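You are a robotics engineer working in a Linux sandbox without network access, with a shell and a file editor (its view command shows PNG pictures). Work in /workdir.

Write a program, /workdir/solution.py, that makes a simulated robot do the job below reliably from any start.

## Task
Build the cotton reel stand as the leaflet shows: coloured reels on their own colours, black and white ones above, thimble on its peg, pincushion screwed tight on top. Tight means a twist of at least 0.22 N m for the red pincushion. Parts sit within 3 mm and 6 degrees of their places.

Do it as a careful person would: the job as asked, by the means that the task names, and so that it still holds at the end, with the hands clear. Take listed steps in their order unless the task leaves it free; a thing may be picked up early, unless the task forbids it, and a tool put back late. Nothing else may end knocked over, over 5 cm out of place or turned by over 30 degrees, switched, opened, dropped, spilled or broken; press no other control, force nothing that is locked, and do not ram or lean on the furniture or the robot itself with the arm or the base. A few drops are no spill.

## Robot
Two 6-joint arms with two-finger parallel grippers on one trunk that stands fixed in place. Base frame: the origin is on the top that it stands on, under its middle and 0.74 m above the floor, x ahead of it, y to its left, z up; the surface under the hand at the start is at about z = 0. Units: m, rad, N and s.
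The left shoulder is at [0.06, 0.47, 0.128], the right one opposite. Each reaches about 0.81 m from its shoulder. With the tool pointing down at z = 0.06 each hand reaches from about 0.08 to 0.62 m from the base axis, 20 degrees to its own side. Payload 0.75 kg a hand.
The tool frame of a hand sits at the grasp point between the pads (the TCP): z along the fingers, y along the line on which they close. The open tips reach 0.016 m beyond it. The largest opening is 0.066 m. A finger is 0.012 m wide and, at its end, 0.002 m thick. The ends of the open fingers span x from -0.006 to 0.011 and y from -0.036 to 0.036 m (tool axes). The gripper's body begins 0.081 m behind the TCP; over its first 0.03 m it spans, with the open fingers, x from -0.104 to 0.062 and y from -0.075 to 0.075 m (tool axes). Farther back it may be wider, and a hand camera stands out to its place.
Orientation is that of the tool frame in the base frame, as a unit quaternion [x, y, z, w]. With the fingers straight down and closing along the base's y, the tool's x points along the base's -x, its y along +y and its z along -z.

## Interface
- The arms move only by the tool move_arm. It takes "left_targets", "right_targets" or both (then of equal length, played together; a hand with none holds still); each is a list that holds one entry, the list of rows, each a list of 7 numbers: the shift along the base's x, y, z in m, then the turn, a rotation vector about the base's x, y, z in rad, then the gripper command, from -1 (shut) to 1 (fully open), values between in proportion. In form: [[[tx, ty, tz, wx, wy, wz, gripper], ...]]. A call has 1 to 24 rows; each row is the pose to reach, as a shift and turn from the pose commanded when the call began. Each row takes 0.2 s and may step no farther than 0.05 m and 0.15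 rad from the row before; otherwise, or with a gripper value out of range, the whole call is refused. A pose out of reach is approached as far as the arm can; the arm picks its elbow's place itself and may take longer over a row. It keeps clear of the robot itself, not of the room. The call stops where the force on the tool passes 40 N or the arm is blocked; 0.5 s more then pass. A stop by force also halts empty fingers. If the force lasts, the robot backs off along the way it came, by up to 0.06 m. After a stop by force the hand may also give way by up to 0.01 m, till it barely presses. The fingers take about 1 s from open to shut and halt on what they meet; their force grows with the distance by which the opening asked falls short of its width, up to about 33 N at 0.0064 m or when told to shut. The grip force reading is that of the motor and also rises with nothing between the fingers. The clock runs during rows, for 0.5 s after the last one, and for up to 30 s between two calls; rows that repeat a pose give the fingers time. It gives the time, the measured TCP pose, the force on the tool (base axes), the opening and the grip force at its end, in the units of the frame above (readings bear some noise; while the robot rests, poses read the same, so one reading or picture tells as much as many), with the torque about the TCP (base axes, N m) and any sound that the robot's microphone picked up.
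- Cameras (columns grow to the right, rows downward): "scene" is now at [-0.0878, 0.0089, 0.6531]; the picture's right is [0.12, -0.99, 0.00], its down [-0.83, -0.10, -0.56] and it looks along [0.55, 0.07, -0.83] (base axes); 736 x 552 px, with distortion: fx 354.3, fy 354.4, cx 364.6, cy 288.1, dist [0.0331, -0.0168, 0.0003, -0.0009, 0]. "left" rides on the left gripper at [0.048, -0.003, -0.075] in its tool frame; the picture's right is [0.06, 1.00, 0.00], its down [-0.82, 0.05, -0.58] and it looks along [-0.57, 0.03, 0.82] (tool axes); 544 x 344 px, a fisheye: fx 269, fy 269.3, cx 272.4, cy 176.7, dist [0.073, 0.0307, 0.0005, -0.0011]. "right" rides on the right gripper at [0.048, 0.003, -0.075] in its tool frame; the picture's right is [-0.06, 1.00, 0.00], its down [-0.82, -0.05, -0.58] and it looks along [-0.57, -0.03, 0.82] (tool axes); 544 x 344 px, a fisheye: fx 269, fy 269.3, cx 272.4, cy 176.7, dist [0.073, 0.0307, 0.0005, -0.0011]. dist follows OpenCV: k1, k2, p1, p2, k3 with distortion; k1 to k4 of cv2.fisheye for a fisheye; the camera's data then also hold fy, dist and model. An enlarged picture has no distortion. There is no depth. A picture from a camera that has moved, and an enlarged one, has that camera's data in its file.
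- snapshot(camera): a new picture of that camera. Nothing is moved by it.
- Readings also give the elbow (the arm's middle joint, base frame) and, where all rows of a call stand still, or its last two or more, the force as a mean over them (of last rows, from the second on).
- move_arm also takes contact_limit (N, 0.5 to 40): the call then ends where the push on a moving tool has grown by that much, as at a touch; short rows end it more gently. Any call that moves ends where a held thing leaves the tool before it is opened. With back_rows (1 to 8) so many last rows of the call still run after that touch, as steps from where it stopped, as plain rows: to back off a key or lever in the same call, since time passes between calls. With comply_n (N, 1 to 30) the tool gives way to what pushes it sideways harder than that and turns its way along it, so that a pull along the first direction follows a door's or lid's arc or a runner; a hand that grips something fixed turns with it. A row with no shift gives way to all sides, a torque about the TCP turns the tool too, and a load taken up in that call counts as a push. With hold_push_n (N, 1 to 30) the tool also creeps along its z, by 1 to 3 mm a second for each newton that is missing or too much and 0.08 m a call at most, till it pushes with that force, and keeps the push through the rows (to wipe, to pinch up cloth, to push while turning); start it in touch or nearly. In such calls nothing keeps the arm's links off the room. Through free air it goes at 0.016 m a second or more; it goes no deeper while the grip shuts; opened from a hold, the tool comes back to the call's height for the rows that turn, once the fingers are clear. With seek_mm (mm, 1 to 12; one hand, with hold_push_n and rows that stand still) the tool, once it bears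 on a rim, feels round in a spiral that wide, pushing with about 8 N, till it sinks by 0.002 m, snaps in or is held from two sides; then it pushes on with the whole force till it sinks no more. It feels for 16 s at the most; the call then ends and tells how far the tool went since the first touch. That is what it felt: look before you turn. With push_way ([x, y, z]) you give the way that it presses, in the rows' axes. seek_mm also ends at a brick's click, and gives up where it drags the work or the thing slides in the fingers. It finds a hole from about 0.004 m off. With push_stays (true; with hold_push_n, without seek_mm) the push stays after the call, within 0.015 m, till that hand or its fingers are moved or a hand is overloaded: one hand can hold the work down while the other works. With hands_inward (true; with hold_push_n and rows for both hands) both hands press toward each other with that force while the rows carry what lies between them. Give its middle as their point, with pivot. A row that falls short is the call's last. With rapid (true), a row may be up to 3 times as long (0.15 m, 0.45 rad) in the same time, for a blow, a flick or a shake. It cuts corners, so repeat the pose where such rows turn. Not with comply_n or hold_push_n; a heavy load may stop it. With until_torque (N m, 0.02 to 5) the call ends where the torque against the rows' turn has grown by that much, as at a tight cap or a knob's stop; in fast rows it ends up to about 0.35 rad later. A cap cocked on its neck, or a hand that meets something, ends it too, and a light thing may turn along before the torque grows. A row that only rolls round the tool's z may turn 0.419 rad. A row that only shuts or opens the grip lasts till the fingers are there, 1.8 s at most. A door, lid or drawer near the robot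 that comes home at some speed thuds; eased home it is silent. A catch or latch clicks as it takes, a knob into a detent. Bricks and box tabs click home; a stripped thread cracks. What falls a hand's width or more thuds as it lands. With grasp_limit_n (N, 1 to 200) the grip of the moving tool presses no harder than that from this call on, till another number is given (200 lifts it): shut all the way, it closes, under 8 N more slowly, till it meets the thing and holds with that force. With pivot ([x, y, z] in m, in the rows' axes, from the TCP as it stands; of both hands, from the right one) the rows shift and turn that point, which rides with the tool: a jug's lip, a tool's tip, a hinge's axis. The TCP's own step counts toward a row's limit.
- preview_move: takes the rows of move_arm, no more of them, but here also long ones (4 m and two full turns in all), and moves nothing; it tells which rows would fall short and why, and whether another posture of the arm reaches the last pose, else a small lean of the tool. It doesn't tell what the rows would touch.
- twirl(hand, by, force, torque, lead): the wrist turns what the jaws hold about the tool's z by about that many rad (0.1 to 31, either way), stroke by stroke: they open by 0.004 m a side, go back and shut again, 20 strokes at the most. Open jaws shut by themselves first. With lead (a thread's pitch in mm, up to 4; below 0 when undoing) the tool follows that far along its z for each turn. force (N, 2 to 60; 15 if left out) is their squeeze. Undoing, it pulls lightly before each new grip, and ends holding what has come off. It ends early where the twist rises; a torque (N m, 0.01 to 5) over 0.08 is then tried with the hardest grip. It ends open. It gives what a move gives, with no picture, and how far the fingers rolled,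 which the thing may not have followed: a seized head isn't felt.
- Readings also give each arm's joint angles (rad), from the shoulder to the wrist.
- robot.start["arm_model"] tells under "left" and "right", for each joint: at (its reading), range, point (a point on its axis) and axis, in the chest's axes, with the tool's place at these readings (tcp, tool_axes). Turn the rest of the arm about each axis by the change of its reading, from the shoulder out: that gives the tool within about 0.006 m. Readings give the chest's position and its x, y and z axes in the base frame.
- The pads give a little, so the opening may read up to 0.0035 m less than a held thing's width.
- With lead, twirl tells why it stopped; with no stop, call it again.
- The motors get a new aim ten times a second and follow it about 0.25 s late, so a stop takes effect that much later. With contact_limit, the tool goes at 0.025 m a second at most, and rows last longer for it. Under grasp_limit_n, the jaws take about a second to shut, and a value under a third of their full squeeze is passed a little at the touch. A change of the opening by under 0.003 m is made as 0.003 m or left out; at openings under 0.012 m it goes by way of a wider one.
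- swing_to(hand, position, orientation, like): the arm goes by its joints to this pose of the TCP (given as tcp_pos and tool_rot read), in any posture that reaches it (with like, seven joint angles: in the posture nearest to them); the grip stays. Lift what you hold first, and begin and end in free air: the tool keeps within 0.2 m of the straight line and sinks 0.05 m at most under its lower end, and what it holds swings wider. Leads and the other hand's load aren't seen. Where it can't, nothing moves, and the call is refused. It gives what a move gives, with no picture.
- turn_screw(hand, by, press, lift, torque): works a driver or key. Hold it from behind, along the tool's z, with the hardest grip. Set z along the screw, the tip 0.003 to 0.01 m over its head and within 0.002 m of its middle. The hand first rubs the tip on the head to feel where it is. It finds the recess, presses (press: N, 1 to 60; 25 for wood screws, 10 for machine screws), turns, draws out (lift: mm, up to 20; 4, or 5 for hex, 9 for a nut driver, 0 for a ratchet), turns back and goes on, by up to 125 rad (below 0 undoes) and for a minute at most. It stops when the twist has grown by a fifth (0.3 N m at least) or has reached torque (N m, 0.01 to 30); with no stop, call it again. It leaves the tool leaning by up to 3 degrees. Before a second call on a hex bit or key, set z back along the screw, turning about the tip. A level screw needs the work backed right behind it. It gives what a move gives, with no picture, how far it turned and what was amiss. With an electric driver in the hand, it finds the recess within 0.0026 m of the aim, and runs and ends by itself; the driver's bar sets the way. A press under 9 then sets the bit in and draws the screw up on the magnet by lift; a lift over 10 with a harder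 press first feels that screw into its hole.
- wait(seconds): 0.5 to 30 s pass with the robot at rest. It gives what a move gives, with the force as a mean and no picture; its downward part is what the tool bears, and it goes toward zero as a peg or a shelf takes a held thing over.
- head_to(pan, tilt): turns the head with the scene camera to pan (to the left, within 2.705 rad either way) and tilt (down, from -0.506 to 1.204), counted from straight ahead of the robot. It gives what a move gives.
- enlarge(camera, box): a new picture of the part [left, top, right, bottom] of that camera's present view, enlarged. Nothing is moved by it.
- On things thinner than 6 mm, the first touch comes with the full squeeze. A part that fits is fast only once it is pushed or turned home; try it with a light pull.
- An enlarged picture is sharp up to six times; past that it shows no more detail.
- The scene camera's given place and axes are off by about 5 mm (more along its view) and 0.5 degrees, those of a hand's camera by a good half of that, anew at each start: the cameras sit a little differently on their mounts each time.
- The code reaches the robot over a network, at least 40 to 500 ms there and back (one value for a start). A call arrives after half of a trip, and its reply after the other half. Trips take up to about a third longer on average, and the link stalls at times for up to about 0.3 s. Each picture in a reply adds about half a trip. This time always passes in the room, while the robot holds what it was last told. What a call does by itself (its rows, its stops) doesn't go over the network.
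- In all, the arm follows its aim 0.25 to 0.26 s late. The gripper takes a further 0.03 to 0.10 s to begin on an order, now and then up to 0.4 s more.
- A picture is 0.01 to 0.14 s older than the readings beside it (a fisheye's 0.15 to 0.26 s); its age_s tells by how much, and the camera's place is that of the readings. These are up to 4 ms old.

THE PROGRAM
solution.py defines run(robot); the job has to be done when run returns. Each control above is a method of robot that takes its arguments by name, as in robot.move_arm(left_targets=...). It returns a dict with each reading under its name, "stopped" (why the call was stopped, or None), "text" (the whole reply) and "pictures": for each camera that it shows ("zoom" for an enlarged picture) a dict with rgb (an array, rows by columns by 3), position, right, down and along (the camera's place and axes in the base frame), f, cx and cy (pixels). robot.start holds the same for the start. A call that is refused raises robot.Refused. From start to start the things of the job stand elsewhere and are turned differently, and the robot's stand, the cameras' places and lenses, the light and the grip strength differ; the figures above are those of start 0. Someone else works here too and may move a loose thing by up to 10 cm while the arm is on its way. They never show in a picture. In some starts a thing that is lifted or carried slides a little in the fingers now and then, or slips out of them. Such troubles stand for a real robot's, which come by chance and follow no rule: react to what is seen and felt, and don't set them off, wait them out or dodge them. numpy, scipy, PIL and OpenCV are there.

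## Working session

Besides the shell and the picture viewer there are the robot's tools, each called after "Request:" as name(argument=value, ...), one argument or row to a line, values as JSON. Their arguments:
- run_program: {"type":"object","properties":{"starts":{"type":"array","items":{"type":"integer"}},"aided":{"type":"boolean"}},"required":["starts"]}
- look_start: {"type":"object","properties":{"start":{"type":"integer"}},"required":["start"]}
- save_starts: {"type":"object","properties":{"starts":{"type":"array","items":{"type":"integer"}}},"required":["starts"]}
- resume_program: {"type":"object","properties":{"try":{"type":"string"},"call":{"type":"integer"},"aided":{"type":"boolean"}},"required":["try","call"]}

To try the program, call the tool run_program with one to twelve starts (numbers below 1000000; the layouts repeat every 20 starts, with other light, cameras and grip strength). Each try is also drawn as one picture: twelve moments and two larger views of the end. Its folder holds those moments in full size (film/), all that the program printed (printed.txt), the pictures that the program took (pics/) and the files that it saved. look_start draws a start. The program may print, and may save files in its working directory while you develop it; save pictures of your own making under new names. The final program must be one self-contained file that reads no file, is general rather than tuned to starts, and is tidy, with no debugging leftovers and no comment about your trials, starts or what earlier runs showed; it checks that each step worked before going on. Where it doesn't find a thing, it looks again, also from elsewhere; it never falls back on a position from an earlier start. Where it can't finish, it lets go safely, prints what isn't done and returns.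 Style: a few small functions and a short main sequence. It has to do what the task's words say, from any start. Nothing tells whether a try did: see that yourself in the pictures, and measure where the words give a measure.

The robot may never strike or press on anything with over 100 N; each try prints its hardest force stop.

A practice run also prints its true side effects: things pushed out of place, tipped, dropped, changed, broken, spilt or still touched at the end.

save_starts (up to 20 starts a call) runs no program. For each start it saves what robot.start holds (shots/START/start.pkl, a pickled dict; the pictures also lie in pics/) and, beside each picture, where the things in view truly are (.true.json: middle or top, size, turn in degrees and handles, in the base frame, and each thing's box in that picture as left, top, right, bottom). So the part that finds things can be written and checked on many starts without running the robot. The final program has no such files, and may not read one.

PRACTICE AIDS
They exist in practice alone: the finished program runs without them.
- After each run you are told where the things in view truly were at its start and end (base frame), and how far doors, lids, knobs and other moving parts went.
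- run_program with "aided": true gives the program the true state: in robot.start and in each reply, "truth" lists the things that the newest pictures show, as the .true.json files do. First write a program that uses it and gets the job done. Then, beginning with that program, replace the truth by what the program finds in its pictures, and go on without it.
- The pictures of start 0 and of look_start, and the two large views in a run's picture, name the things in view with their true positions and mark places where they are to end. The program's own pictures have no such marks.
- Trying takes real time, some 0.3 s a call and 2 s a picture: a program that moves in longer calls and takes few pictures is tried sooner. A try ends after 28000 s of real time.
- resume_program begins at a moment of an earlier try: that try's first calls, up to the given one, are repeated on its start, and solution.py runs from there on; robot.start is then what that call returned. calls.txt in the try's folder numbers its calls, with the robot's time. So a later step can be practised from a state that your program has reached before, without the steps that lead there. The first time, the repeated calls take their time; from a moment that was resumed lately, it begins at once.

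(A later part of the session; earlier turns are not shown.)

```bash
cd /workdir && sed -n 420,860p solution.py
```

```text
            return super().outline(eye)
        rows = super().outline(eye * [1, 1, -1] + UP * self.height) * ([1, 1, -1] * 3 + [1, 1, 1])
        rows[:, 2] += self.height
        return rows


def make_foot():
    foot = Kind('foot', MAHOGANY, 0.1, PEG_TOP)
    foot.floor = FOOT_TOP
    for colour, at in SPOTS.items():
        foot.ring(0.0184, FOOT_TOP, THREADS[colour], MAHOGANY, at, 28)
        foot.side((0.003, 0.025), (0.003, 0.046), at=at, count=4)
        foot.solid(0.003, 0, PEG_TOP - 0.002, at)
    foot.side((0.003, 0.155), (0.003, 0.171), count=8)
    foot.solid(0.098, 0, FOOT_TOP - 0.0005)
    foot.solid(0.0056, 0, 0.149)
    foot.solid(0.003, 0, ROD_TOP)
    foot.solid(0.024, 0, 0.02, THIMBLE_PEG)
    foot.solid(0.006, 0, 0.038, THIMBLE_PEG)
    return foot


def make_reel(colour):
    label = np.array(THREADS[colour])
    reel = Kind(colour + ' reel', label, 0.016, 0.042, (0.0138, 0.042), 0.024)
    reel.coloured(0.009, 0.042, 0.2)
    reel.ring(0.0138, 0.042, label, RIM)
    reel.ring(0.0158, 0.042, RIM, WOOD)
    reel.ring(0.0042, 0.042, RIM if colour == 'black' else HOLE, label, count=16)
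    reel.ring(0.0158, 0.0388, RIM, 0.6 * label)
    reel.ring(0.015, 0.0032, 0.6 * label, RIM)
    reel.side((0.015, 0.007), (0.015, 0.034), 0.6 * label, WOOD, count=10)
    reel.solid(0.0158, 0.0388, 0.042)
    reel.solid(0.015, 0, 0.042)
    reel.solid(0.0158, 0, 0.0032)
    reel.topples(flips=True)
    return reel


def make_pillar(name, height):
    pillar = Kind(name, MAHOGANY, 0.0135, height, (0.0062, height), height - 0.015)
    pillar.coloured(0.006, height / 3, 0.5)
    pillar.ring(0.00615, height, HOLE, MAHOGANY, count=24)
    pillar.ring(0.0134, height)
    pillar.ring(0.0134, 0, MAHOGANY, WOOD)
    for low, high in (((0.0134, 0.01), (0.0134, 0.09)), ((0.011, 0.3), (0.0131, 0.45)), ((0.0131, 0.47), (0.0131, 0.53)),
                      ((0.0131, 0.55), (0.011, 0.7)), ((0.0134, 0.91), (0.0134, 0.99))):
        pillar.side(np.multiply(low, (1, height)), np.multiply(high, (1, height)), MAHOGANY, WOOD, count=4)
    for r, low, high in ((0.0134, 0, 0.1), (0.0105, 0, 1), (0.0128, 0.42, 0.58), (0.0134, 0.9, 1)):
        pillar.solid(r, low * height, high * height)
    pillar.topples(flips=True)
    return pillar


def make_tier():
    tier = Kind('tier', CHERRY, 0.056, 0.04, (0.0553, 0.0085), 0.021)
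    tier.width, tier.square, tier.floor = 0.027, True, 0.008
    tier.coloured(0.045, 0.008, 0.5)
    tier.ring(0.0553, 0.0085, count=60)
    tier.ring(0.0133, 0.0237, count=30)
    tier.side((0.0134, 0.01), (0.0134, 0.022), count=5)
    tier.solid(0.0133, 0, 0.0237)
    tier.solid(0.0555, 0, 0.008)
    corners = np.c_[np.sign(TIER_PEGS) * 0.00426, np.full(4, 0.024)]
    for at, a, b in zip(TIER_PEGS, corners, np.roll(corners, 1, axis=0)):
        tier.line(0.85 * a + 0.15 * b, 0.15 * a + 0.85 * b, unit(-(a + b) * [1, 1, 0]), HOLE, CHERRY, 5)
        tier.side((0.003, 0.011), (0.003, 0.034), BRASS, CHERRY, at)
        tier.solid(0.003, 0, 0.038, at)
    return tier


def make_washer():
    washer = Kind('washer', GOLD, 0.017, 0.01, (0.016, 0.01), 0.0105)
    washer.coloured(0.01, 0.01, 0.5)
    washer.ring(0.0035, 0.01, HOLE, GOLD, count=24)
    washer.ring(0.016, 0.01, count=48)
    washer.ring(0.017, 0.001, BRASS, WOOD)
    washer.solid(0.017, 0.001, 0.009)
    washer.topples(flips=True)
    return washer


def make_thimble():
    thimble = Kind('thimble', SILVER, 0.0095, 0.024, (0.006, 0.024), 0.0115)
    thimble.width, thimble.pad[2] = 0.018, 0.0115
    thimble.coloured(0.003, 0.024, 0.35)
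    thimble.ring(0.006, 0.024, SILVER, STEEL)
    thimble.side((0.009, 0.005), (0.0082, 0.018), STEEL, WOOD, count=4)
    thimble.solid(0.0085, 0, 0.02)
    thimble.solid(0.006, 0, 0.024)
    thimble.topples(flips=False)
    return thimble


def make_cushion():
    cushion = Kind('pincushion', CRIMSON, 0.024, 0.042, (0.024, 0.024), 0.017)
    cushion.pad[0] = 0
    cushion.coloured(0.012, 0.034, 0.3)
    cushion.ring(0.024, 0.02, CRIMSON, CUP, count=48)
    cushion.ring(0.024, 0.009, CUP, WOOD)
    cushion.side((0.024, 0.011), (0.024, 0.018), CUP, WOOD, count=3)
    angles = np.linspace(0.1, 1.2, 10)
    dome = np.c_[0.024 * np.cos(angles), 0.02 + 0.022 * np.sin(angles)]
    for low, high in zip(dome, dome[1:]):
        cushion.side(low, (low + high) / 2, CRIMSON, WOOD, count=2)
        cushion.solid(high[0] - 0.001, 0.02, high[1])
    cushion.solid(0.024, 0.009, 0.02)
    cushion.solid(0.012, 0, 0.01)
    cushion.topples(flips=False)
    return cushion


def make_leaflet():
    leaflet = Kind('leaflet', PAPER, 0.1, 0.26)
    corners = np.array([[0, 0.211, 0.003], [0, -0.211, 0.003], [0.152, -0.211, 0.264], [0.152, 0.211, 0.264]])
    for a, b in zip(corners, np.roll(corners, 1, axis=0)):
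        leaflet.line(a, b, unit(corners.mean(axis=0) - (a + b) / 2), PAPER, WOOD, 30)
    for z in np.arange(0.03, 0.28, 0.035):
        for y in np.linspace(-0.18, 0.18, 10):
            leaflet.solid(0.04, 0, z, (0.58 * z + 0.03, y))
    return leaflet


FOOT, LEAFLET, TIER, WASHER = make_foot(), make_leaflet(), make_tier(), make_washer()
THIMBLE, CUSHION = make_thimble(), make_cushion()
LONG_PILLAR, SHORT_PILLAR = make_pillar('long pillar', 0.068), make_pillar('short pillar', 0.04)
REELS = {colour: make_reel(colour) for colour in THREADS}


class Step:
    """A part's seat on the foot or tier, how far its peg or rod rises above that, and how high it waits to go on."""

    def __init__(self, kind, at, height, tip, base=FOOT):
        self.kind, self.seat, self.rise, self.base = kind, pose([*at, height]), tip - height, base
        self.hover = max(self.rise + (0.028 if base is TIER else 0.015), 0.035)


STEPS = [Step(THIMBLE, THIMBLE_PEG, FOOT_TOP, 0.038), Step(LONG_PILLAR, (0, 0), FOOT_TOP, ROD_TOP),
         *[Step(REELS[colour], at, FOOT_TOP, PEG_TOP) for colour, at in SPOTS.items()],
         Step(TIER, (0, 0), 0.09, ROD_TOP), Step(SHORT_PILLAR, (0, 0), 0.114, ROD_TOP),
         *[Step(REELS[colour], at, 0.008, 0.04, TIER) for colour, at in zip(['black', 'white'] * 2, TIER_PEGS)],
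         Step(WASHER, (0, 0), 0.154, ROD_TOP), Step(CUSHION, (0, 0), 0.164 + THREAD, ROD_TOP)]


import time as _time # dev
_T0 = _time.time() # dev
_N = [0] # dev
PREVIEW = False # dev
def log(*a): # dev
    np.set_printoptions(precision=2, suppress=True, linewidth=250) # dev
    with open('log.txt', 'a') as f: print('%4d' % (_time.time() - _T0), *['%.2f' % x if isinstance(x, (float, np.floating)) else x for x in a], file=f) # dev
def mm(g): return np.r_[g[:3] * 1e3, np.degrees(g[3:])].round(1) # dev
def keep(name, view, items): # dev
    import pickle # dev
    _N[0] += 1 # dev
    im = np.ascontiguousarray(np.asarray(view.data['rgb'])[:, :, ::-1]); k = 2 if im.shape[1] < 600 else 1 # dev
    im = cv2.resize(im, None, fx=k, fy=k, interpolation=cv2.INTER_CUBIC) # dev
    for shape, T, bl in items: # dev
        P, px, n, st, _ = visible_edges(view, shape, T, bl) # dev
        if len(px): # dev
            for p, o, g in zip(px, *edge_offsets(view, px, n, st, 1.5)): # dev
                cv2.circle(im, tuple(np.round(((p + .5) * k - .5) * 16).astype(int)), 20, (0, 255, 0) if g > .3 and abs(o) < 1.2 else (255, 0, 255) if g > .3 else (255, 120, 0), -1, cv2.LINE_AA, 4) # dev
    for h in view.covers: cv2.polylines(im, [np.round(np.clip(h, -5000, 5000) * k).astype(np.int32)], True, (0, 255, 255)) # dev
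    cv2.imwrite('k%03d_%s.jpg' % (_N[0], name.replace(' ', '_')), im) # dev
    d = dict(view.data); d['rgb'] = cv2.imencode('.png', np.asarray(d['rgb']))[1] # dev
    pickle.dump((d, view.eye, view.covers, [(getattr(s, 'name', ''), T, [(b.kind.name, b.pose) for b in bl]) for s, T, bl in items]), open('k%03d.pkl' % _N[0], 'wb')) # dev
    return 'k%03d' % _N[0] # dev
class Counted: # dev
    def __init__(s, robot): s.r, s.n, s.start, s.Refused = robot, 0, robot.start, robot.Refused # dev
    def __getattr__(s, name): # dev
        def call(**k): # dev
            if name == 'move_arm' and PREVIEW: # dev
                s.n += 1; t = s.r.preview_move(**{a: b for a, b in k.items() if 'targets' in a})['text'] # dev
                if 'every row' not in t: log('PREVIEW', s.n, t) # dev
            s.n += 1; r = getattr(s.r, name)(**k) # dev
            if r.get('stopped'): log('STOP', s.n, name, r['stopped']) # dev
            m = [l for l in r.get('text', '').split('\n') if 'sound' in l.lower() or 'microphone' in l.lower()] # dev
            if m: log('SOUND', s.n, m) # dev
            m = [l for l in r.get('text', '').split('\n') if name == 'move_arm' and l and not l.startswith(('left_', 'right_', 'chest', 'head', 'time_s', 'stopped')) and 'allow a turn' not in l] # dev
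            if m: log('TEXT', s.n, m) # dev
            return r # dev
        return call # dev
def _pickler(base, f, robot): # dev
    G = {k: v for k, v in globals().items() if isinstance(v, type) and v.__module__ == View.__module__} # dev
    G.update({'kind ' + k.name: k for k in [FOOT, LEAFLET] + [s.kind for s in STEPS]}, robot=robot) # dev
    ids = {id(v): k for k, v in G.items()} # dev
    class P(base): # dev
        def persistent_id(s, o): return ids.get(id(o)) # dev
        def persistent_load(s, k): return G[k] # dev
    return P(f) # dev
def save_state(cell, i): # dev
    import pickle # dev
    if type(cell.robot.r).__name__ != 'R': # dev
        m = cell.first_view; cell.first_view = None # dev
        if i == 0: pickle.dump(dict(m.data), open('first.pkl', 'wb')) # dev
        sc = cell.scene; rgb, cell.scene.rgb = sc.rgb, None; d = sc.data; sc.data = dict(d, rgb=None) # dev
        for a in cell.arms: a.reply = {k: v for k, v in a.reply.items() if k not in ('pictures', 'truth')} # dev
        with open('state%02d.pkl' % i, 'wb') as f: _pickler(pickle.Pickler, f, cell.robot).dump(cell) # dev
        cell.first_view = m # dev
    log('== step', i, 'call', cell.robot.n) # dev
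def load_state(robot, path): # dev
    import pickle # dev
    with open(path, 'rb') as f: cell = _pickler(pickle.Unpickler, f, robot).load() # dev
    import os # dev
    d = pickle.load(open(os.path.dirname(path) + '/first.pkl', 'rb')); cell.first_view = Overview([View(d)]) # dev
    for a in cell.arms: a.__dict__.setdefault('shunned', []) # dev
    cell.stand.kind.floor = FOOT_TOP # dev
    if TIER in cell.bases: cell.bases[TIER].kind.floor = .008 # dev
    cell.steps = [s for s in STEPS[len(STEPS) - len(cell.steps):]] if hasattr(cell, 'steps') else [] # dev
    return cell # dev


# ---------------------------------------------------------------- the table from above

MAP_STEP, MAP_CORNER, MAP_SIZE = 0.0008, np.array([0.8, 0.62]), (1550, 1130)


class Overview(View):
    """Views from one place, merged into the picture that a camera there would take looking straight down."""

    def __init__(self, views):
        place, rgb = views[0].eye[:3, 3], np.zeros(MAP_SIZE[::-1] + (3,), np.uint8)
        rows, columns = np.mgrid[5:MAP_SIZE[1]:10, 5:MAP_SIZE[0]:10] * MAP_STEP
        for view in views:
            pixels = view.pixels(np.dstack([MAP_CORNER[0] - rows, MAP_CORNER[1] - columns, 0 * rows])).astype(np.float32)
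            shown = cv2.resize(view.shows(pixels).astype(np.float32), MAP_SIZE) > 0.999
            rgb[shown] = cv2.remap(np.asarray(view.data['rgb']), cv2.resize(pixels, MAP_SIZE), None, cv2.INTER_LINEAR)[shown]
        near = rgb[400:900:5, 300:1250:5]
        rgb[~rgb.any(axis=2)] = table = np.median(near[near.any(axis=2)], axis=0)
        cy, cx = (MAP_CORNER - place[:2]) / MAP_STEP
        super().__init__(dict(position=place, right=[0, -1, 0], down=[-1, 0, 0], along=[0, 0, -1],
                              f=place[2] / MAP_STEP, cx=cx, cy=cy, rgb=rgb))
        gain = WOOD / table
        self.rgb *= gain
        self.tones, self.ceiling = tone(self.rgb), 255 * gain
        gx, gy = (cv2.Sobel(self.tones, cv2.CV_32F, *order, scale=1 / 4) for order in ((1, 0), (0, 1)))
        xx, yy, xy = (gx * gx).sum(axis=2), (gy * gy).sum(axis=2), (gx * gy).sum(axis=2)
        self.grain = np.array([xx - yy, 2 * xy]) / (xx + yy + 0.06 ** 2)

    def point(self, pixels, height=0.0):
        """Where the rays through these pixels meet a level plane."""
        d, eye = self.data, self.eye[:3, 3]
        rays = np.insert((np.asarray(pixels) + 0.5 - [d['cx'], d['cy']]) / d['f'], 2, 1, axis=-1) @ self.eye[:3, :3].T
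        return eye + rays * (height - eye[2]) / rays[..., 2:]

    def in_pixels(self, length, height):
        return length * self.data['f'] / (self.eye[2, 3] - height)

    def circles(self, radius, height, count=40):
        """The middles of the clearest level circles of this size."""
        r = self.in_pixels(radius, height)
        y, x = np.mgrid[-int(r + 5):int(r + 6), -int(r + 5):int(r + 6)]
        ring, angle = np.exp(-0.5 * (np.hypot(x, y) - r) ** 2), 2 * np.arctan2(y, x)
        strength = sum(cv2.filter2D(grain, -1, ring * wave(angle)) for grain, wave in zip(self.grain, (np.cos, np.sin)))
        return self.point(strongest(strength, count), height)

    def patches(self, colour, before, count=40):
        """The pixels of small patches that show neither the table nor what they did before, the likest to a colour first."""
        new = np.min([np.linalg.norm(self.tones - other, axis=2) for other in [tone(WOOD)] + [view.tones for view in before]], axis=0)
        weight = np.minimum(new, 0.3) * (0.3 + np.exp(-np.sum((self.tones - tone(colour)) ** 2, axis=2) / 0.3))
        return strongest(cv2.GaussianBlur(weight, (0, 0), 9) - 0.7 * cv2.GaussianBlur(weight, (0, 0), 27), count)


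def strongest(picture, count):
    peaks = np.argwhere(picture == cv2.dilate(picture, np.ones((15, 15))))
    return peaks[np.argsort(-picture[tuple(peaks.T)])[:count], ::-1]


def colour_miss(view, kind, T):
    """How far the colour that shows at pose T is from the kind's own, in any likely light; 1 is still usual."""
    standing = T[2, 2] > 0.9
    patch = kind.patch if standing else np.outer(np.linspace(0.35, 0.65, 9) * kind.height, UP)
    seen = np.median(view.colours(view.pixels(apply(T, patch))), axis=0)
    light, glare = np.mgrid[0.7 if standing else 0.5:1.45:0.1, 0:50:10].reshape(2, -1, 1)
    expected = np.minimum(light * kind.colour + glare - 8, view.ceiling)
    unusual = 0.3 * abs(light - 1) + glare / 600
    return np.linalg.norm(np.c_[tone(expected) - tone(seen), unusual], axis=1).min() / kind.colour_spread


def find_foot(view, shape):
    """The foot with whatever is on it, by its ring of colours."""
    small = cv2.resize(view.tones, None, fx=0.25, fy=0.25, interpolation=cv2.INTER_AREA)
    likes = {colour: cv2.GaussianBlur(np.exp(-np.sum((small - tone(THREADS[colour])) ** 2, axis=2) / 0.15), (0, 0), 3)
             for colour in SPOTS}
    best, guess, scale = -1, None, view.in_pixels(0.25, FOOT_TOP)
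    for angle in np.radians(np.arange(0, 360, 6)):
        total = sum(np.roll(likes[colour], np.round(scale * turned(UP * angle)[:2, :2] @ at).astype(int), (0, 1))
                    for colour, at in SPOTS.items())
        _, peak, _, pixel = cv2.minMaxLoc(total)
        if peak > best:
            best, guess = peak, pose(view.point(np.multiply(pixel, 4) + 1.5, FOOT_TOP) * [1, 1, 0], UP * angle)
    return locate(view, shape, guess, [0.02, 0.02, 0.01, 0.02, 0.02, 0.08], 0.03)


def find_leaflet(view):
    """The leaflet, by the near corners of a large patch of paper."""
    paper = ((view.rgb[..., 2] > 0.75 * view.rgb[..., 0]) & (view.rgb.min(axis=2) > 100)).astype(np.uint8)
    paper = cv2.morphologyEx(paper, cv2.MORPH_CLOSE, np.ones((9, 9)))
    cv2.fillPoly(paper, cv2.findContours(paper, cv2.RETR_EXTERNAL, cv2.CHAIN_APPROX_SIMPLE)[0], 1)
    paper = cv2.morphologyEx(paper, cv2.MORPH_OPEN, np.ones((55, 55)))
    fits = []
    for outline in cv2.findContours(paper, cv2.RETR_EXTERNAL, cv2.CHAIN_APPROX_SIMPLE)[0]:
        points = view.point(outline[:, 0])
        left, right = (points[np.argmax(points @ [-1, side, 0])] for side in (1, -1))
        guess = pose((left + right) / 2, UP * np.arctan2(right[0] - left[0], left[1] - right[1]))
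        fits.append(locate(view, LEAFLET, guess, [0.02, 0.02, 0.002, 0.005, 0.005, 0.08], 0.04))
    T, score, _ = max(fits, key=lambda fit: fit[1], default=(None, 0, None))
    return [Thing(LEAFLET, T)] if score > 0.25 else []


def upright_fits(view, kind, middles, known):
    """Scores and poses of the kind standing under each of these circles."""
    weight = np.diag(1 / np.square([0.005, 0.005, 0.001, 0.003, 0.003, 0.2]))
    for middle in middles:
        miss = colour_miss(view, kind, pose(middle * [1, 1, 0]))
        if miss < 2 and not any(other.hides(middle[None], view)[0] for other in known):
            for yaw in np.radians(range(0, 90, 15 if kind.square else 90)):
                guess = pose(middle * [1, 1, 0], UP * yaw)
                T, score, _ = refine(view, kind, guess, guess, weight, known, (3, 2, 1.5, 1.5, 1.5))
                yield score * np.exp(-0.3 * miss ** 2), T


def fallen_fits(view, kind, pixels, known):
    """Scores and poses of the kind resting on the table or the stand, at the first pixels that nothing known fills."""
    floors = [(thing.pose[:2, 3], thing.kind.radius, thing.pose[2, 3] + thing.kind.floor) for thing in known if thing.kind.floor]
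    spots = []
    for pixel in pixels:
        floor = max([0] + [top for at, r, top in floors if np.linalg.norm(view.point(pixel, top + 0.012)[:2] - at) < r])
        if not any(thing.hides(view.point(pixel, floor + 0.005)[None], view)[0] for thing in known):
            spots.append((pixel, floor))
    for pixel, floor in spots[:6]:
        lift, lean = (0.003, 0.1) if floor else (0.001, 0.02)
        for rest in kind.rests:
            middle = apply(rest, UP * kind.height / 2)[2]
            for yaw in np.radians(range(0, 90 if kind.square else 1 if rest[2, 2] > 0.9 else 180 if kind.flips else 360, 20)):
                guess = pose(view.point(pixel, floor + middle) - UP * middle, UP * yaw) @ rest
                T, score, _ = locate(view, kind, guess, [0.01, 0.01, lift, lean, lean, 0.2], 0.012, known)
                yield score * np.exp(-0.2 * colour_miss(view, kind, T) ** 2), T


def share_out(view, kinds, fits):
    """The best score and thing for each of the kinds, where each spot of the picture is given out once."""
    spots, scores, poses = [], np.zeros((len(kinds), 2000)), {}
    for row, kind in enumerate(kinds):
        for score, T in fits[kind]:
            if score > 0.2:
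                spots.append(view.pixels(apply(T, UP * kind.height / 2)))
                column = np.argmax(np.linalg.norm(np.array(spots) - spots[-1], axis=1) < 20) % 2000
                if score > scores[row, column]:
                    scores[row, column], poses[row, column] = score, T
    return [(scores[pair], Thing(kinds[pair[0]], poses[pair])) for pair in zip(*linear_sum_assignment(-scores)) if pair in poses]


def find_parts(view, kinds, known, seats, before=()):
    """A score and a thing for each of the kinds, as far as they show: standing, on their seats or fallen."""
    circles = {face: view.circles(*face) for face in {kind.face for kind in kinds}}
    fits = {kind: list(upright_fits(view, kind, circles[kind.face], known)) for kind in set(kinds)}
    for seat in seats:
        T, score, _ = locate(view, seat.kind, seat.pose, [0.001, 0.001, 0.001, 0.01, 0.01, 0.04], 0.003, known)
        log('  on seat?', score, colour_miss(view, seat.kind, T)) # dev
        if score > 0.3:
            fits[seat.kind].append((score, T))
    sure = [thing for score, thing in share_out(view, kinds, fits) if score > 0.4]
    for kind in fits:
        if kinds.count(kind) > sum(thing.kind is kind for thing in sure):
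            fits[kind] += fallen_fits(view, kind, view.patches(kind.colour, before), known + sure)
    found = share_out(view, kinds, fits)
    log('found', *['%s%s %.2f' % (t.kind.name[:3], '' if t.pose[2, 2] > .9 and t.pose[2, 3] < .01 else '(FALLEN %.0f)' % (1e3 * t.pose[2, 3]), s) for s, t in found]) # dev
    return found


# ---------------------------------------------------------------- the arms

WIDEST = 0.066
FINGER_CORNERS = np.array([[0.0105, -0.0005, 0.016], [-0.001, -0.0005, 0.016], [0.0105, 0.003, 0.016],
                           [-0.006, -0.001, -0.055], [0.02, 0.02, -0.034], [0, 0.03, -0.055], [0.022, 0.06, -0.04]])
KEEP_OFF_BASE = np.array([[0, 0.018, -0.065, 0.185], [0, -0.018, -0.065, 0.185], [-0.13, 0, -0.165, 0.135], [0, 0, 0, 0.145]])
KEEP_OFF_TRUNK = np.array([[-0.013, 0, -0.075, 0.184]])


class Trouble(Exception):
    """A step didn't go as planned."""


class Friction:
    """Kalman filter for how far each joint trails its aim: a bias, and some play against the way it last moved."""

    def __init__(self, chain):
        self.chain = chain
        play = np.array([0.0025, 0.011, 0.005, 0.0015, 0.0025, 0.0015])
        self.state, self.cover = np.r_[np.zeros(6), play], np.diag(np.r_[np.full(6, 0.015), 0.25 * play] ** 2)

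    def slopes(self, q, way):
        reach = np.linalg.norm((self.chain.forward(q)[:3, 3] - self.chain.shoulder)[:2])
        return np.c_[np.eye(6), np.diag(way * np.array([1, 0.2 + 1.9 * reach, 1, 1, 1, 1]))]

    def lead(self, q, way):
        return self.slopes(q, way) @ self.state

    def forget_bias(self):
        self.state[:6], self.cover[:6], self.cover[:, :6] = 0, 0, 0
        self.cover[:6, :6] = np.eye(6) * 0.015 ** 2

    def update(self, start, q, way, lead, moved):
        spread = np.linalg.pinv(self.chain.jacobian(q)) * np.repeat([0.0004, 0.002], 3)
        wobble = spread @ spread.T * min(abs(q - start).max() / 0.01, 1)
        self.cover[:6, :6] += wobble + np.eye(6) * (0.0006 + 0.01 * min(abs(q - start).max(), 1)) ** 2
        H, noise = self.slopes(q, way), wobble / 2 + np.diag(np.where(moved, 0.0007, 1) ** 2)
        gain = self.cover @ H.T @ np.linalg.inv(H @ self.cover @ H.T + noise)
        self.state = self.state + gain @ (lead - H @ self.state)
        self.cover = self.cover - gain @ H @ self.cover


class Arm:
    """Moves an arm in true poses, making up for its calibration and for the friction of its joints."""

    def __init__(self, robot, hand):
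        self.robot, self.hand, self.chain = robot, hand, Chain(robot.start, hand)
        self.calibration = Calibration(self.chain)
        self.take(robot.start)
        self.aim, self.opening, self.load, self.parked = self.joints, WIDEST, None, False
        self.friction, self.way, self.shunned = Friction(self.chain), np.zeros(6), []
        self.low = np.maximum(self.chain.limits[:, 0] + 0.12, [-2.2, -2, 0.5, -2.2, 0.25, -4])
        self.high = np.minimum(self.chain.limits[:, 1] - 0.1, [2.2, 2, 4, 2.2, 4, 4])

    def take(self, reply):
        coarse = np.array(reply[self.hand + '_joint angles'])[JOINTS]
        miss = reply[self.hand + '_tcp_pos'] - self.chain.forward(coarse)[:3, 3]
        self.joints = coarse + np.linalg.pinv(self.chain.jacobian(coarse)[:3]) @ miss
        self.width, self.reply = reply[self.hand + '_gripper_width'], reply

    def tool(self, q=None):
        q = self.joints if q is None else q
        return self.calibration.correction(q) @ self.chain.forward(q)

    def held(self):
        return self.tool() @ self.load.pose

    def twist(self):
        """The clockwise torque that the hand exerts about the vertical, as its last joint feels it."""
        along = self.chain.forward(self.joints)[:3, 2]
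```

```bash
cd /workdir && sed -n 860,1280p solution.py
```

```text
        along = self.chain.forward(self.joints)[:3, 2]
        return np.dot(self.reply[self.hand + '_torque'], along) / along[2]

    def joints_for(self, T):
        q, ideal = self.posture(T), self.chain.solve(T)
        for _ in range(2):
            q = q + (ideal - self.chain.solve(self.tool(q)) + np.pi) % (2 * np.pi) - np.pi
        return q

    def posture(self, T):
        """A quick estimate of joints_for, good enough for planning."""
        state = self.calibration.state
        return self.chain.solve(pose(T[:3, 3] - state[15:], T[:3, :3])) - state[6:12]

    def leeway(self, q):
        """How much farther the hand is from the arm's base and from the trunk than the robot insists on."""
        T = self.chain.forward(q)
        return min((np.linalg.norm(apply(T, spheres[:, :3]) - middle, axis=1) - spheres[:, 3]).min() for spheres, middle in
                   ((KEEP_OFF_BASE, [*self.chain.shoulder[:2], 0.04]), (KEEP_OFF_TRUNK, [0.006, 0, -0.044])))

    def allows(self, q):
        in_range = np.all(q > self.low) and np.all(q < self.high)
        return in_range and self.leeway(q) > 0 and all(abs(q - other).max() > 0.15 for other in self.shunned)

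    def body(self, q, spheres):
        """The given spheres of the hand and some along the forearm, in the base frame, at a posture."""
        state = self.calibration.state
        T, points, _ = self.chain.links(q + state[6:12])
        middles = np.r_[apply(T, spheres[:, :3]), np.linspace(points[2], points[4], 8)] + state[15:]
        return np.c_[middles, np.r_[spheres[:, 3], np.full(8, 0.04)]]

    def send(self, aims, **options):
        """Play joint aims as rows. Says whether they ran to their end rather than to a stop on torque."""
        for first in range(0, len(aims), 20):
            start, some = self.chain.forward(self.aim), aims[first:first + 20]
            rows = [[*gap(self.chain.forward(q), start).tolist(), 2 * self.opening / WIDEST - 1] for q in some]
            reply = self.robot.move_arm(**{self.hand + '_targets': [rows]}, **options)
            self.take(reply)
            self.aim = some[-1]
            if reply['stopped']:
                self.lose_track(0)
                if 'torque grew' in reply['stopped']:
                    return False
                raise Trouble(f"the {self.hand} arm was stopped: {reply['stopped']}")
            if 'out of reach' in reply['text']:
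                self.fall_short(aims[-1])
        return True

    def lose_track(self, way):
        """The robot has set its aim anew, about where the arm is."""
        self.friction.forget_bias()
        self.aim = self.joints + self.friction.lead(self.joints, way)

    def fall_short(self, q):
        self.shunned.append(q)
        self.lose_track(self.way)
        raise Trouble(f'the {self.hand} arm fell short')

    def follow(self, goals, pace=1.0, free=True, **options):
        """Go through joint postures. In free air, learn how far each joint trails its aim."""
        aims, q, start, way = [self.aim], self.joints, self.joints, self.way
        for goal in goals:
            moves = abs(goal - q) > 0.0007
            way, q = np.where(moves, np.sign(goal - q), way), np.where(moves, goal, q)
            aim = np.where(moves, goal + self.friction.lead(goal, way), aims[-1])
            steps = [gap(self.chain.forward(a + (aim - aims[-1]) / 4), self.chain.forward(a))
                     for a in np.linspace(aims[-1], aim, 4, endpoint=False)]
            size = 4 * (np.linalg.norm(np.reshape(steps, (4, 2, 3)), axis=2) / [0.045, 0.135]).max() / pace
            aims += list(np.linspace(aims[-1], aim, int(size) + 2)[1:])
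        self.way = way
        if not self.send(aims[1:] + aims[-1:], **options):
            return False
        if free:
            miss = gap(self.chain.forward(self.joints), self.chain.forward(q))
            if np.linalg.norm(miss[:3]) > 0.008: log('   miss', mm(miss)) # dev
            if np.linalg.norm(miss[:3]) > 0.035 or np.linalg.norm(miss[3:]) > 0.2:
                self.fall_short(q)
            self.friction.update(start, self.joints, way, self.aim - self.joints, q != start)
        return True

    def line(self, T, step=0.02, free=True):
        """Go straight to pose T, gently at both ends."""
        start = self.tool()
        twist = gap(T, start)
        length = max(np.linalg.norm(twist[:3]), 0.2 * np.linalg.norm(twist[3:]), 1e-6)
        marks = np.linspace(0.001, length - 0.002, int(length / step) + 2) if length > 0.005 else []
        self.follow([self.joints_for(nudged(start, twist * s / length)) for s in [*marks, length]], free=free)

    def settle(self, T, point, within):
        """Shift sideways, by the light joints, till a point that rides with the tool is where pose T would have it."""
        for _ in range(4):
            now = apply(self.tool(), point)
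            miss = (apply(T, point) - now)[:2]
            if np.linalg.norm(miss) < within:
                break
            share = np.array([0.4, 0, 0, 1, 1, 0])
            self.follow([self.joints + share * (np.linalg.pinv(self.chain.jacobian(self.joints, now)[:2] * share, 0.1) @ miss)])

    def grip(self, opening, **options):
        self.opening = float(min(opening, WIDEST))
        self.send([self.aim], **options)

    def look(self):
        """A calibrated picture from the hand's camera, with the fingers masked."""
        view = View(self.robot.snapshot(camera=self.hand)['pictures'][self.hand])
        view.joints = self.joints
        view.eye = self.calibration.eye(view)
        for side in (-1, 1):
            corners = apply(self.tool(), (FINGER_CORNERS + [0, self.width / 2, 0]) * [1, side, 1])
            view.covers.append(cv2.convexHull(view.pixels(corners).astype(np.float32))[:, 0])
        return view


def pointing(position, yaw, pitch):
    """A tool pose with the fingers down, leaning by pitch so that they point toward yaw."""
    return pose(position, turned(UP * yaw) @ turned([0, np.pi - pitch, 0]))


# ---------------------------------------------------------------- planning

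ROOM_TO_GRIP, ROOM_TO_LET_GO = 0.016, 0.008
LINE_OF_SIGHT = np.array([[0.03, 0, -0.022], [0.03, 0, -0.04], [0.039, 0, -0.056]])


def hand_spheres(opening, load=None):
    """The hand, and a thing that it holds, as rows of x, y, z and radius in the tool frame."""
    rows = [[0.048, 0, -0.078, 0.02], [-0.05, 0, -0.11, 0.026], [-0.08, 0, -0.11, 0.026]]
    rows += [[0, 0, z, 0.042] for z in (-0.14, -0.17, -0.2)]
    rows += [[x, y, -0.102, 0.024] for x in (-0.012, 0.012) for y in np.linspace(-0.057, 0.057, 7)]
    for z in (0.013, 0.007, 0, -0.008, -0.018, -0.03, -0.045, -0.062):
        r, back, front = (np.interp(-z, [-0.016, 0.034, 0.055], sizes)
                          for sizes in ([0.0015, 0.01, 0.015], [-0.001, -0.005, -0.01], [0.0105, 0.02, 0.022]))
        rows += [[x, side * (opening / 2 + r), z, r] for x in (back + r, front - r) for side in (-1, 1)]
    if load:
        r, height = load.kind.radius, load.kind.height
        angle = np.arange(0, 2 * np.pi, 0.008 / r)
        rims = [[f * r * np.cos(a), f * r * np.sin(a), z] for a in angle for f, z in ((1, 0), (0.5, 0), (1, height))]
        rows += [[*point, 0] for point in apply(load.pose, rims)]
    return np.array(rows)


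def spheres_of(arm):
    return hand_spheres(arm.width if arm.load else arm.opening, arm.load)


def clearance(spheres, posts):
    """How far the spheres stay from the posts and the table."""
    aside = np.hypot(spheres[:, :1] - posts[:, 0], spheres[:, 1:2] - posts[:, 1]) - posts[:, 2]
    above = spheres[:, 2:3] - posts[:, 3]
    away = np.where((aside > 0) & (above > 0), np.hypot(aside, above), np.maximum(aside, above))
    return min((away.min(axis=1) - spheres[:, 3]).min(), 4 * (spheres[:, 2] - spheres[:, 3]).min())


def holding(kind, pitch):
    """The pose of a part in the tool frame when it is gripped at this pitch."""
    return pose(kind.pad) @ inverse(pointing(UP * kind.grip, 0, pitch))


def backed_off(T, distance=0.075):
    return nudged(T, np.r_[distance * unit(UP - T[:3, 2]), 0, 0, 0])


def best_turn(arm, kind, place, held, posts, rise=None):
    """The merit and pose of the best of the part's equal turns at a place; rise is given for putting it down."""
    spheres = hand_spheres(kind.width + (ROOM_TO_LET_GO if rise else ROOM_TO_GRIP))
    best, back = (-np.inf, None), inverse(held)
    for part in place @ kind.turns:
        T = part @ back
        if T[2, 2] > -0.55 or abs(T[2, 1]) > 0.14:
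            continue
        postures = [arm.posture(there) for there in (T, raised(T, rise) if rise else backed_off(T))]
        if all(map(arm.allows, postures)) and abs(postures[1] - postures[0]).max() < 1.2:
            room = min(clearance(arm.body(q, spheres), posts) for q in postures)
            q = postures[0]
            merit = min(room, 0.007) + 0.1 * min(room, 0.025) - 0.0015 * abs(q[3]) - 0.001 * abs(q[5])
            merit -= 0.006 * max(0.9 - postures[1][2], 0)
            merit += 0.3 * min(clearance(np.c_[apply(T, LINE_OF_SIGHT), [0.008] * 3], posts), 0)
            if room > 0.002 and merit > best[0]:
                best = merit, part
    return best


def grips(arms, kind, place, posts, pitches, rise=None):
    """The merits of all arms and pitches with which a part can be taken from, or put on, a place."""
    options = {(arm, pitch): best_turn(arm, kind, place, holding(kind, np.radians(pitch)), posts, rise)[0]
               for arm in arms for pitch in pitches}
    return {key: merit - 0.0001 * abs(key[1] - pitches[0]) for key, merit in options.items() if merit > -np.inf}


def lifted(arm, q, height, reach):
    """A posture with the tool at least that high and the wrist at most that far from the shoulder."""
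    T = arm.tool(q)
    T[2, 3] = max(T[2, 3], height)
    wrist = apply(T, [0, 0, -arm.chain.lengths[2]]) - arm.chain.shoulder
    out, limit = np.hypot(*wrist[:2]), np.sqrt(max(reach ** 2 - wrist[2] ** 2, 0.02))
    T[:2, 3] += wrist[:2] * (np.clip(out, 0.14, limit) / out - 1)
    return np.clip(arm.posture(T), arm.low, arm.high)


def route(arm, goal, posts, margin=0.02):
    """Postures that lead to the goal posture clear of everything, as low as that allows."""
    spheres, start = spheres_of(arm), arm.joints

    def room_at(q):
        return min(clearance(arm.body(q, spheres), posts), arm.leeway(q) + 0.01)

    ends = [(arm.chain.forward(q)[:3, 3], room_at(q) - 0.002) for q in (start, goal)]

    def spare(way, least):
        """The share of the wanted clearance that a way keeps, which is less near tight ends."""
        share = 1
        for a, b in zip([start, *way], [*way, goal]):
            for q in np.linspace(a, b, int(abs(b - a).max() / 0.04) + 2)[1:]:
                at = arm.chain.forward(q)[:3, 3]
                wanted = min(margin, *(room + 0.2 * np.linalg.norm(at - end) for end, room in ends))
                share = min(share, 1 + (room_at(q) - wanted) / max(wanted, 0.004))
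                if share <= least:
                    return share
        return share

    plain = [np.array([lifted(arm, q, height, limit) for q, limit in ((start, 0.585), ((start + goal) / 2, reach), (goal, 0.585))])
             for height in (0, 0.13, 0.17, 0.21, 0.25, 0.29, 0.33) for reach in (0.585, 0.45, 0.35)]
    best, share, chance = None, -np.inf, np.random.default_rng(0)
    for turn in range(400):
        way = plain[turn] if turn < len(plain) else np.clip(best + chance.normal(0, 0.2, (3, 6)) * (chance.random((3, 6)) < 0.3), arm.low, arm.high)
        found = spare(way, share)
        if found > share:
            best, share = way, found
        if share > 0.9:
            break
    if turn >= len(plain): log(' route', turn, share) # dev
    if share < 0.3:
        raise Trouble(f'there is no clear way for the {arm.hand} arm')
    return [*best, goal]


# ---------------------------------------------------------------- what is known of the table

ROBOT_POSTS = np.array([[-0.02, 0, 0.045, 0.7], [0, 0, 0.06, 0.05]])


class Cell:
    """The robot and the things before it: the stand as far as it is built, the loose parts and the rest."""

    def __init__(self, robot):
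        self.robot, self.arms = robot, [Arm(robot, hand) for hand in ('left', 'right')]
        self.bases, self.loose, self.others, self.steps = {}, [], [], list(STEPS)
        self.stand, self.scene, self.scene_error, self.first_view = None, None, np.eye(4), None

    def things(self, without=None):
        return [thing for thing in [*self.bases.values(), *self.loose, *self.others] if thing is not without]

    def posts(self, without=None):
        bases = [[*arm.chain.shoulder[:2], r, top] for arm in self.arms for r, top in ((0.115, 0.02), (0.07, 0.17))]
        return np.vstack([ROBOT_POSTS, bases, *[thing.posts() for thing in self.things(without)]])

    def seat(self, step):
        return self.bases[step.base].pose @ step.seat

    def add(self, step):
        """Take note of a part that has been put on. The tier and the pincushion can still move, so they are kept apart."""
        self.steps.remove(step)
        if step.kind in (TIER, CUSHION):
            self.bases[step.kind] = Thing(copy.deepcopy(step.kind), self.seat(step))
        else:
            self.bases[step.base].kind.include(step.kind, step.seat, with_edges=step.base is FOOT)

    def move_stand(self, T):
        shift = flat(T, 0) @ inverse(self.stand.pose)
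        for base in self.bases.values():
            base.pose = shift @ base.pose

    def withdraw(self, arm):
        """Rise straight up till the hand and what it holds are clear of the things round them."""
        start, spheres, posts, height = arm.tool(), spheres_of(arm), self.posts(), 0
        while clearance(arm.body(arm.posture(raised(start, height)), spheres), posts) < 0.012:
            if height > 0.2 or not arm.allows(arm.posture(raised(start, height + 0.01))):
                break
            height += 0.01
        if height:
            arm.line(raised(start, height + 0.004), 0.012, free=arm.load is None)

    def travel(self, arm, T, margin=0.02):
        """Bring a hand to a pose, after parking the other one."""
        for other in self.arms:
            if other is not arm and not other.parked:
                self.park(other)
        arm.parked = False
        way = route(arm, arm.joints_for(T), self.posts(), margin)
        arm.follow(way[:-1] + [0.9 * way[-1] + 0.1 * way[-2], way[-1]], pace=0.6 if arm.load else 1)

    def park(self, arm):
        goal = arm.joints_for(pointing([0.3, arm.chain.shoulder[1], 0.28], 0, 0.25))
        arm.follow(route(arm, goal, self.posts()) if self.stand else [lifted(arm, arm.joints, 0.26, 0.57), goal])
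        arm.parked = True

    def overview(self):
        for arm in self.arms:
            if not arm.parked:
                self.park(arm)
        size = self.scene.size
        view = Overview([self.enlarge(np.array([left, top]) * size, 0.283 * size)
                         for top in np.linspace(0.235, 0.706, 3) for left in np.linspace(0, 0.717, 4)])
        view.eye = self.scene_error @ view.read
        return view

    def enlarge(self, corner, size):
        box = np.round(np.r_[corner, np.add(corner, size)]).astype(int)
        return View(self.robot.enlarge(camera='scene', box=box.tolist())['pictures']['zoom'])

    def find_stand(self):
        """Turn the head till the foot shows. As it is known to stand flat, it also calibrates the scene camera."""
        for pan, tilt in ((0, 1.0), (0, 0.85), (0.35, 1.0), (-0.35, 1.0)):
            self.robot.head_to(pan=pan, tilt=tilt)
            self.scene = View(self.robot.snapshot(camera='scene')['pictures']['scene'])
            self.first_view = self.overview()
            T, score, _ = find_foot(self.first_view, FOOT)
            if score > 0.4:
                self.stand = self.bases[FOOT] = Thing(copy.deepcopy(FOOT), flat(T, 0))
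                self.scene_error = self.stand.pose @ inverse(T)
                return
        raise Trouble('the foot was not found')

    def survey(self):
        """Find the stand, the leaflet and the loose parts anew."""
        if not self.stand:
            self.find_stand()
        view, above = self.overview(), [base for base in self.bases.values() if base is not self.stand]
        guesses = self.stand.pose, flat(find_foot(view, self.stand.kind)[0], 0)
        fits = [locate(view, self.stand.kind, T, [0.01, 0.01, 1e-4, 1e-4, 1e-4, 0.1], 0.02, above) for T in guesses]
        T, score, _ = max(fits, key=lambda fit: fit[1])
        log('survey foot', [round(float(f[1]), 2) for f in fits], mm(gap(T, self.stand.pose))) # dev
        if score < 0.25:
            raise Trouble('the stand was not found')
        self.move_stand(T)
        self.loose, self.others = [], find_leaflet(view) or self.others
        for score, thing in find_parts(view, self.missing(), self.things(), self.next_seat(), [self.first_view]):
            if score > 0.3:
                self.loose.append(thing)
        log('survey', len(self.loose), 'missing', [k.name for k in self.missing()], keep('map', view, [(t.kind, t.pose, []) for t in self.things()])) # dev

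    def missing(self):
        """The kinds of the parts that are still needed, but neither known to lie about nor in a hand."""
        kinds = [step.kind for step in self.steps]
        for thing in self.loose + [arm.load for arm in self.arms if arm.load]:
            kinds.remove(thing.kind)
        return kinds

    def next_seat(self):
        return [Thing(step.kind, self.seat(step)) for step in self.steps[:1] if step.kind in self.missing()]

    def search(self, kind):
        """Look for a missing part with the hands' cameras, from all round the stand."""
        best = (0.25, None)
        for arm, yaw, pitch in itertools.product(self.arms, (0, 1, -1), (0.05, 0.45)):
            T = self.viewpoint(arm, yaw, pitch, 0.04)
            if T is not None and best[0] < 0.4:
                self.travel(arm, T, margin=0.03)
                view = Overview([arm.look()])
                best = max([best, *find_parts(view, [kind], self.things(), self.next_seat())], key=lambda found: found[0])
                log(' search', arm.hand, yaw, pitch, best[0], keep('search', view, [(kind, best[1].pose, [])] if best[1] else [])) # dev
        if best[1] is None:
            raise Trouble(f'no {kind.name} was found')
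        self.loose.append(best[1])

    def watch_stand(self, arm):
        """Follow small moves of the stand with the scene camera. Says whether the arm left enough of it in view."""
        size = self.scene.size / 4.5
        middle = self.scene.pixels(apply(self.stand.pose, [0, 0, 0.04]))
        view = self.enlarge(np.clip(middle - size / 2, 0, self.scene.size - size), size)
        view.eye = self.scene_error @ view.read
        body = arm.body(arm.joints, spheres_of(arm))
        for part in (body[:-8], np.r_[body[5:6], body[-8:]]):
            corners = part[:, None, :3] + (part[:, None, 3:] + 0.002) * np.r_[np.eye(3), -np.eye(3)] * 1.2
            view.covers.append(cv2.convexHull(view.pixels(corners.reshape(-1, 3)).astype(np.float32))[:, 0])
        if len(visible_edges(view, self.stand.kind, self.stand.pose, self.things(self.stand))[0]) < 35:
            log(' watch blind') # dev
            return False
        spread = [0.005, 0.005, 1e-4, 1e-4, 1e-4, 0.05]
        T, score, _ = locate(view, self.stand.kind, self.stand.pose, spread, 0.012, self.things(self.stand))
        log(' watch', score, mm(gap(T, self.stand.pose)), keep('watch', view, [(self.stand.kind, T, self.things(self.stand))])) # dev
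        if score < 0.25:
            raise Trouble('the stand is not where it was')
        self.move_stand(T)
        return True

    def calibrate(self, arm):
        """Look at the foot from several sides to learn where the hand and its camera truly are."""
        foot, calibration, good = self.stand.pose, arm.calibration, 0
        for yaw, pitch in np.radians([(0, 15), (55, 5), (35, 30), (0, 35), (-35, 30), (-55, 5), (0, 0), (0, 20)]):
            T = self.viewpoint(arm, yaw, pitch, 0.05 if good < 2 else 0.025)
            if T is None:
                continue
            self.travel(arm, T, margin=0.04 if good < 2 else 0.02)
            view = arm.look()
            H = calibration.slopes(view, foot[:3, 3])
            spread = np.sqrt(np.diag(H @ calibration.cover @ H.T)) + 0.002
            T, score, information = locate(view, FOOT, foot, spread, min(2.5 * spread[:3].max(), 0.06), self.loose)
            log(' cal', arm.hand, score, mm(gap(T, foot)), keep('cal', view, [(FOOT, T, self.loose)])) # dev
            if score > 0.45:
                calibration.update(view, T, foot, information)
                good += 1
        log(' state', calibration.state * 1e3) # dev
        if good < 3:
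            raise Trouble(f'the {arm.hand} hand does not see the foot')

    def viewpoint(self, arm, yaw, pitch, room):
        """The nearest safe pose from which the hand's camera sees the foot; yaw counts from the way that the arm points."""
        yaw += np.arctan2(*(self.stand.pose[:2, 3] - arm.chain.shoulder[:2])[::-1])
        ray = pointing([0, 0, 0], yaw, pitch + 0.38)[:3, 2]
        for distance in np.arange(0.21, 0.45, 0.015):
            T = pointing(self.stand.pose[:3, 3] - distance * ray, yaw, pitch) @ pose([-0.048, 0, 0.075])
            q = arm.posture(T)
            if arm.allows(q) and clearance(arm.body(q, hand_spheres(WIDEST)), self.posts()) > room:
                return T

    def free_rests(self, kind, without=None):
        """Poses in which a part could rest on the table with room round it, those nearest to both arms first."""
        grid, posts, spots = np.mgrid[0.1:0.47:0.02, -0.34:0.35:0.02].reshape(2, -1).T, self.posts(without), []
        room = (np.linalg.norm(grid[:, None] - posts[:, :2], axis=2) - posts[:, 2]).min(axis=1) - max(kind.radius, kind.height / 2)
        reach = np.max([np.linalg.norm(grid - arm.chain.shoulder[:2], axis=1) for arm in self.arms], axis=0)
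```

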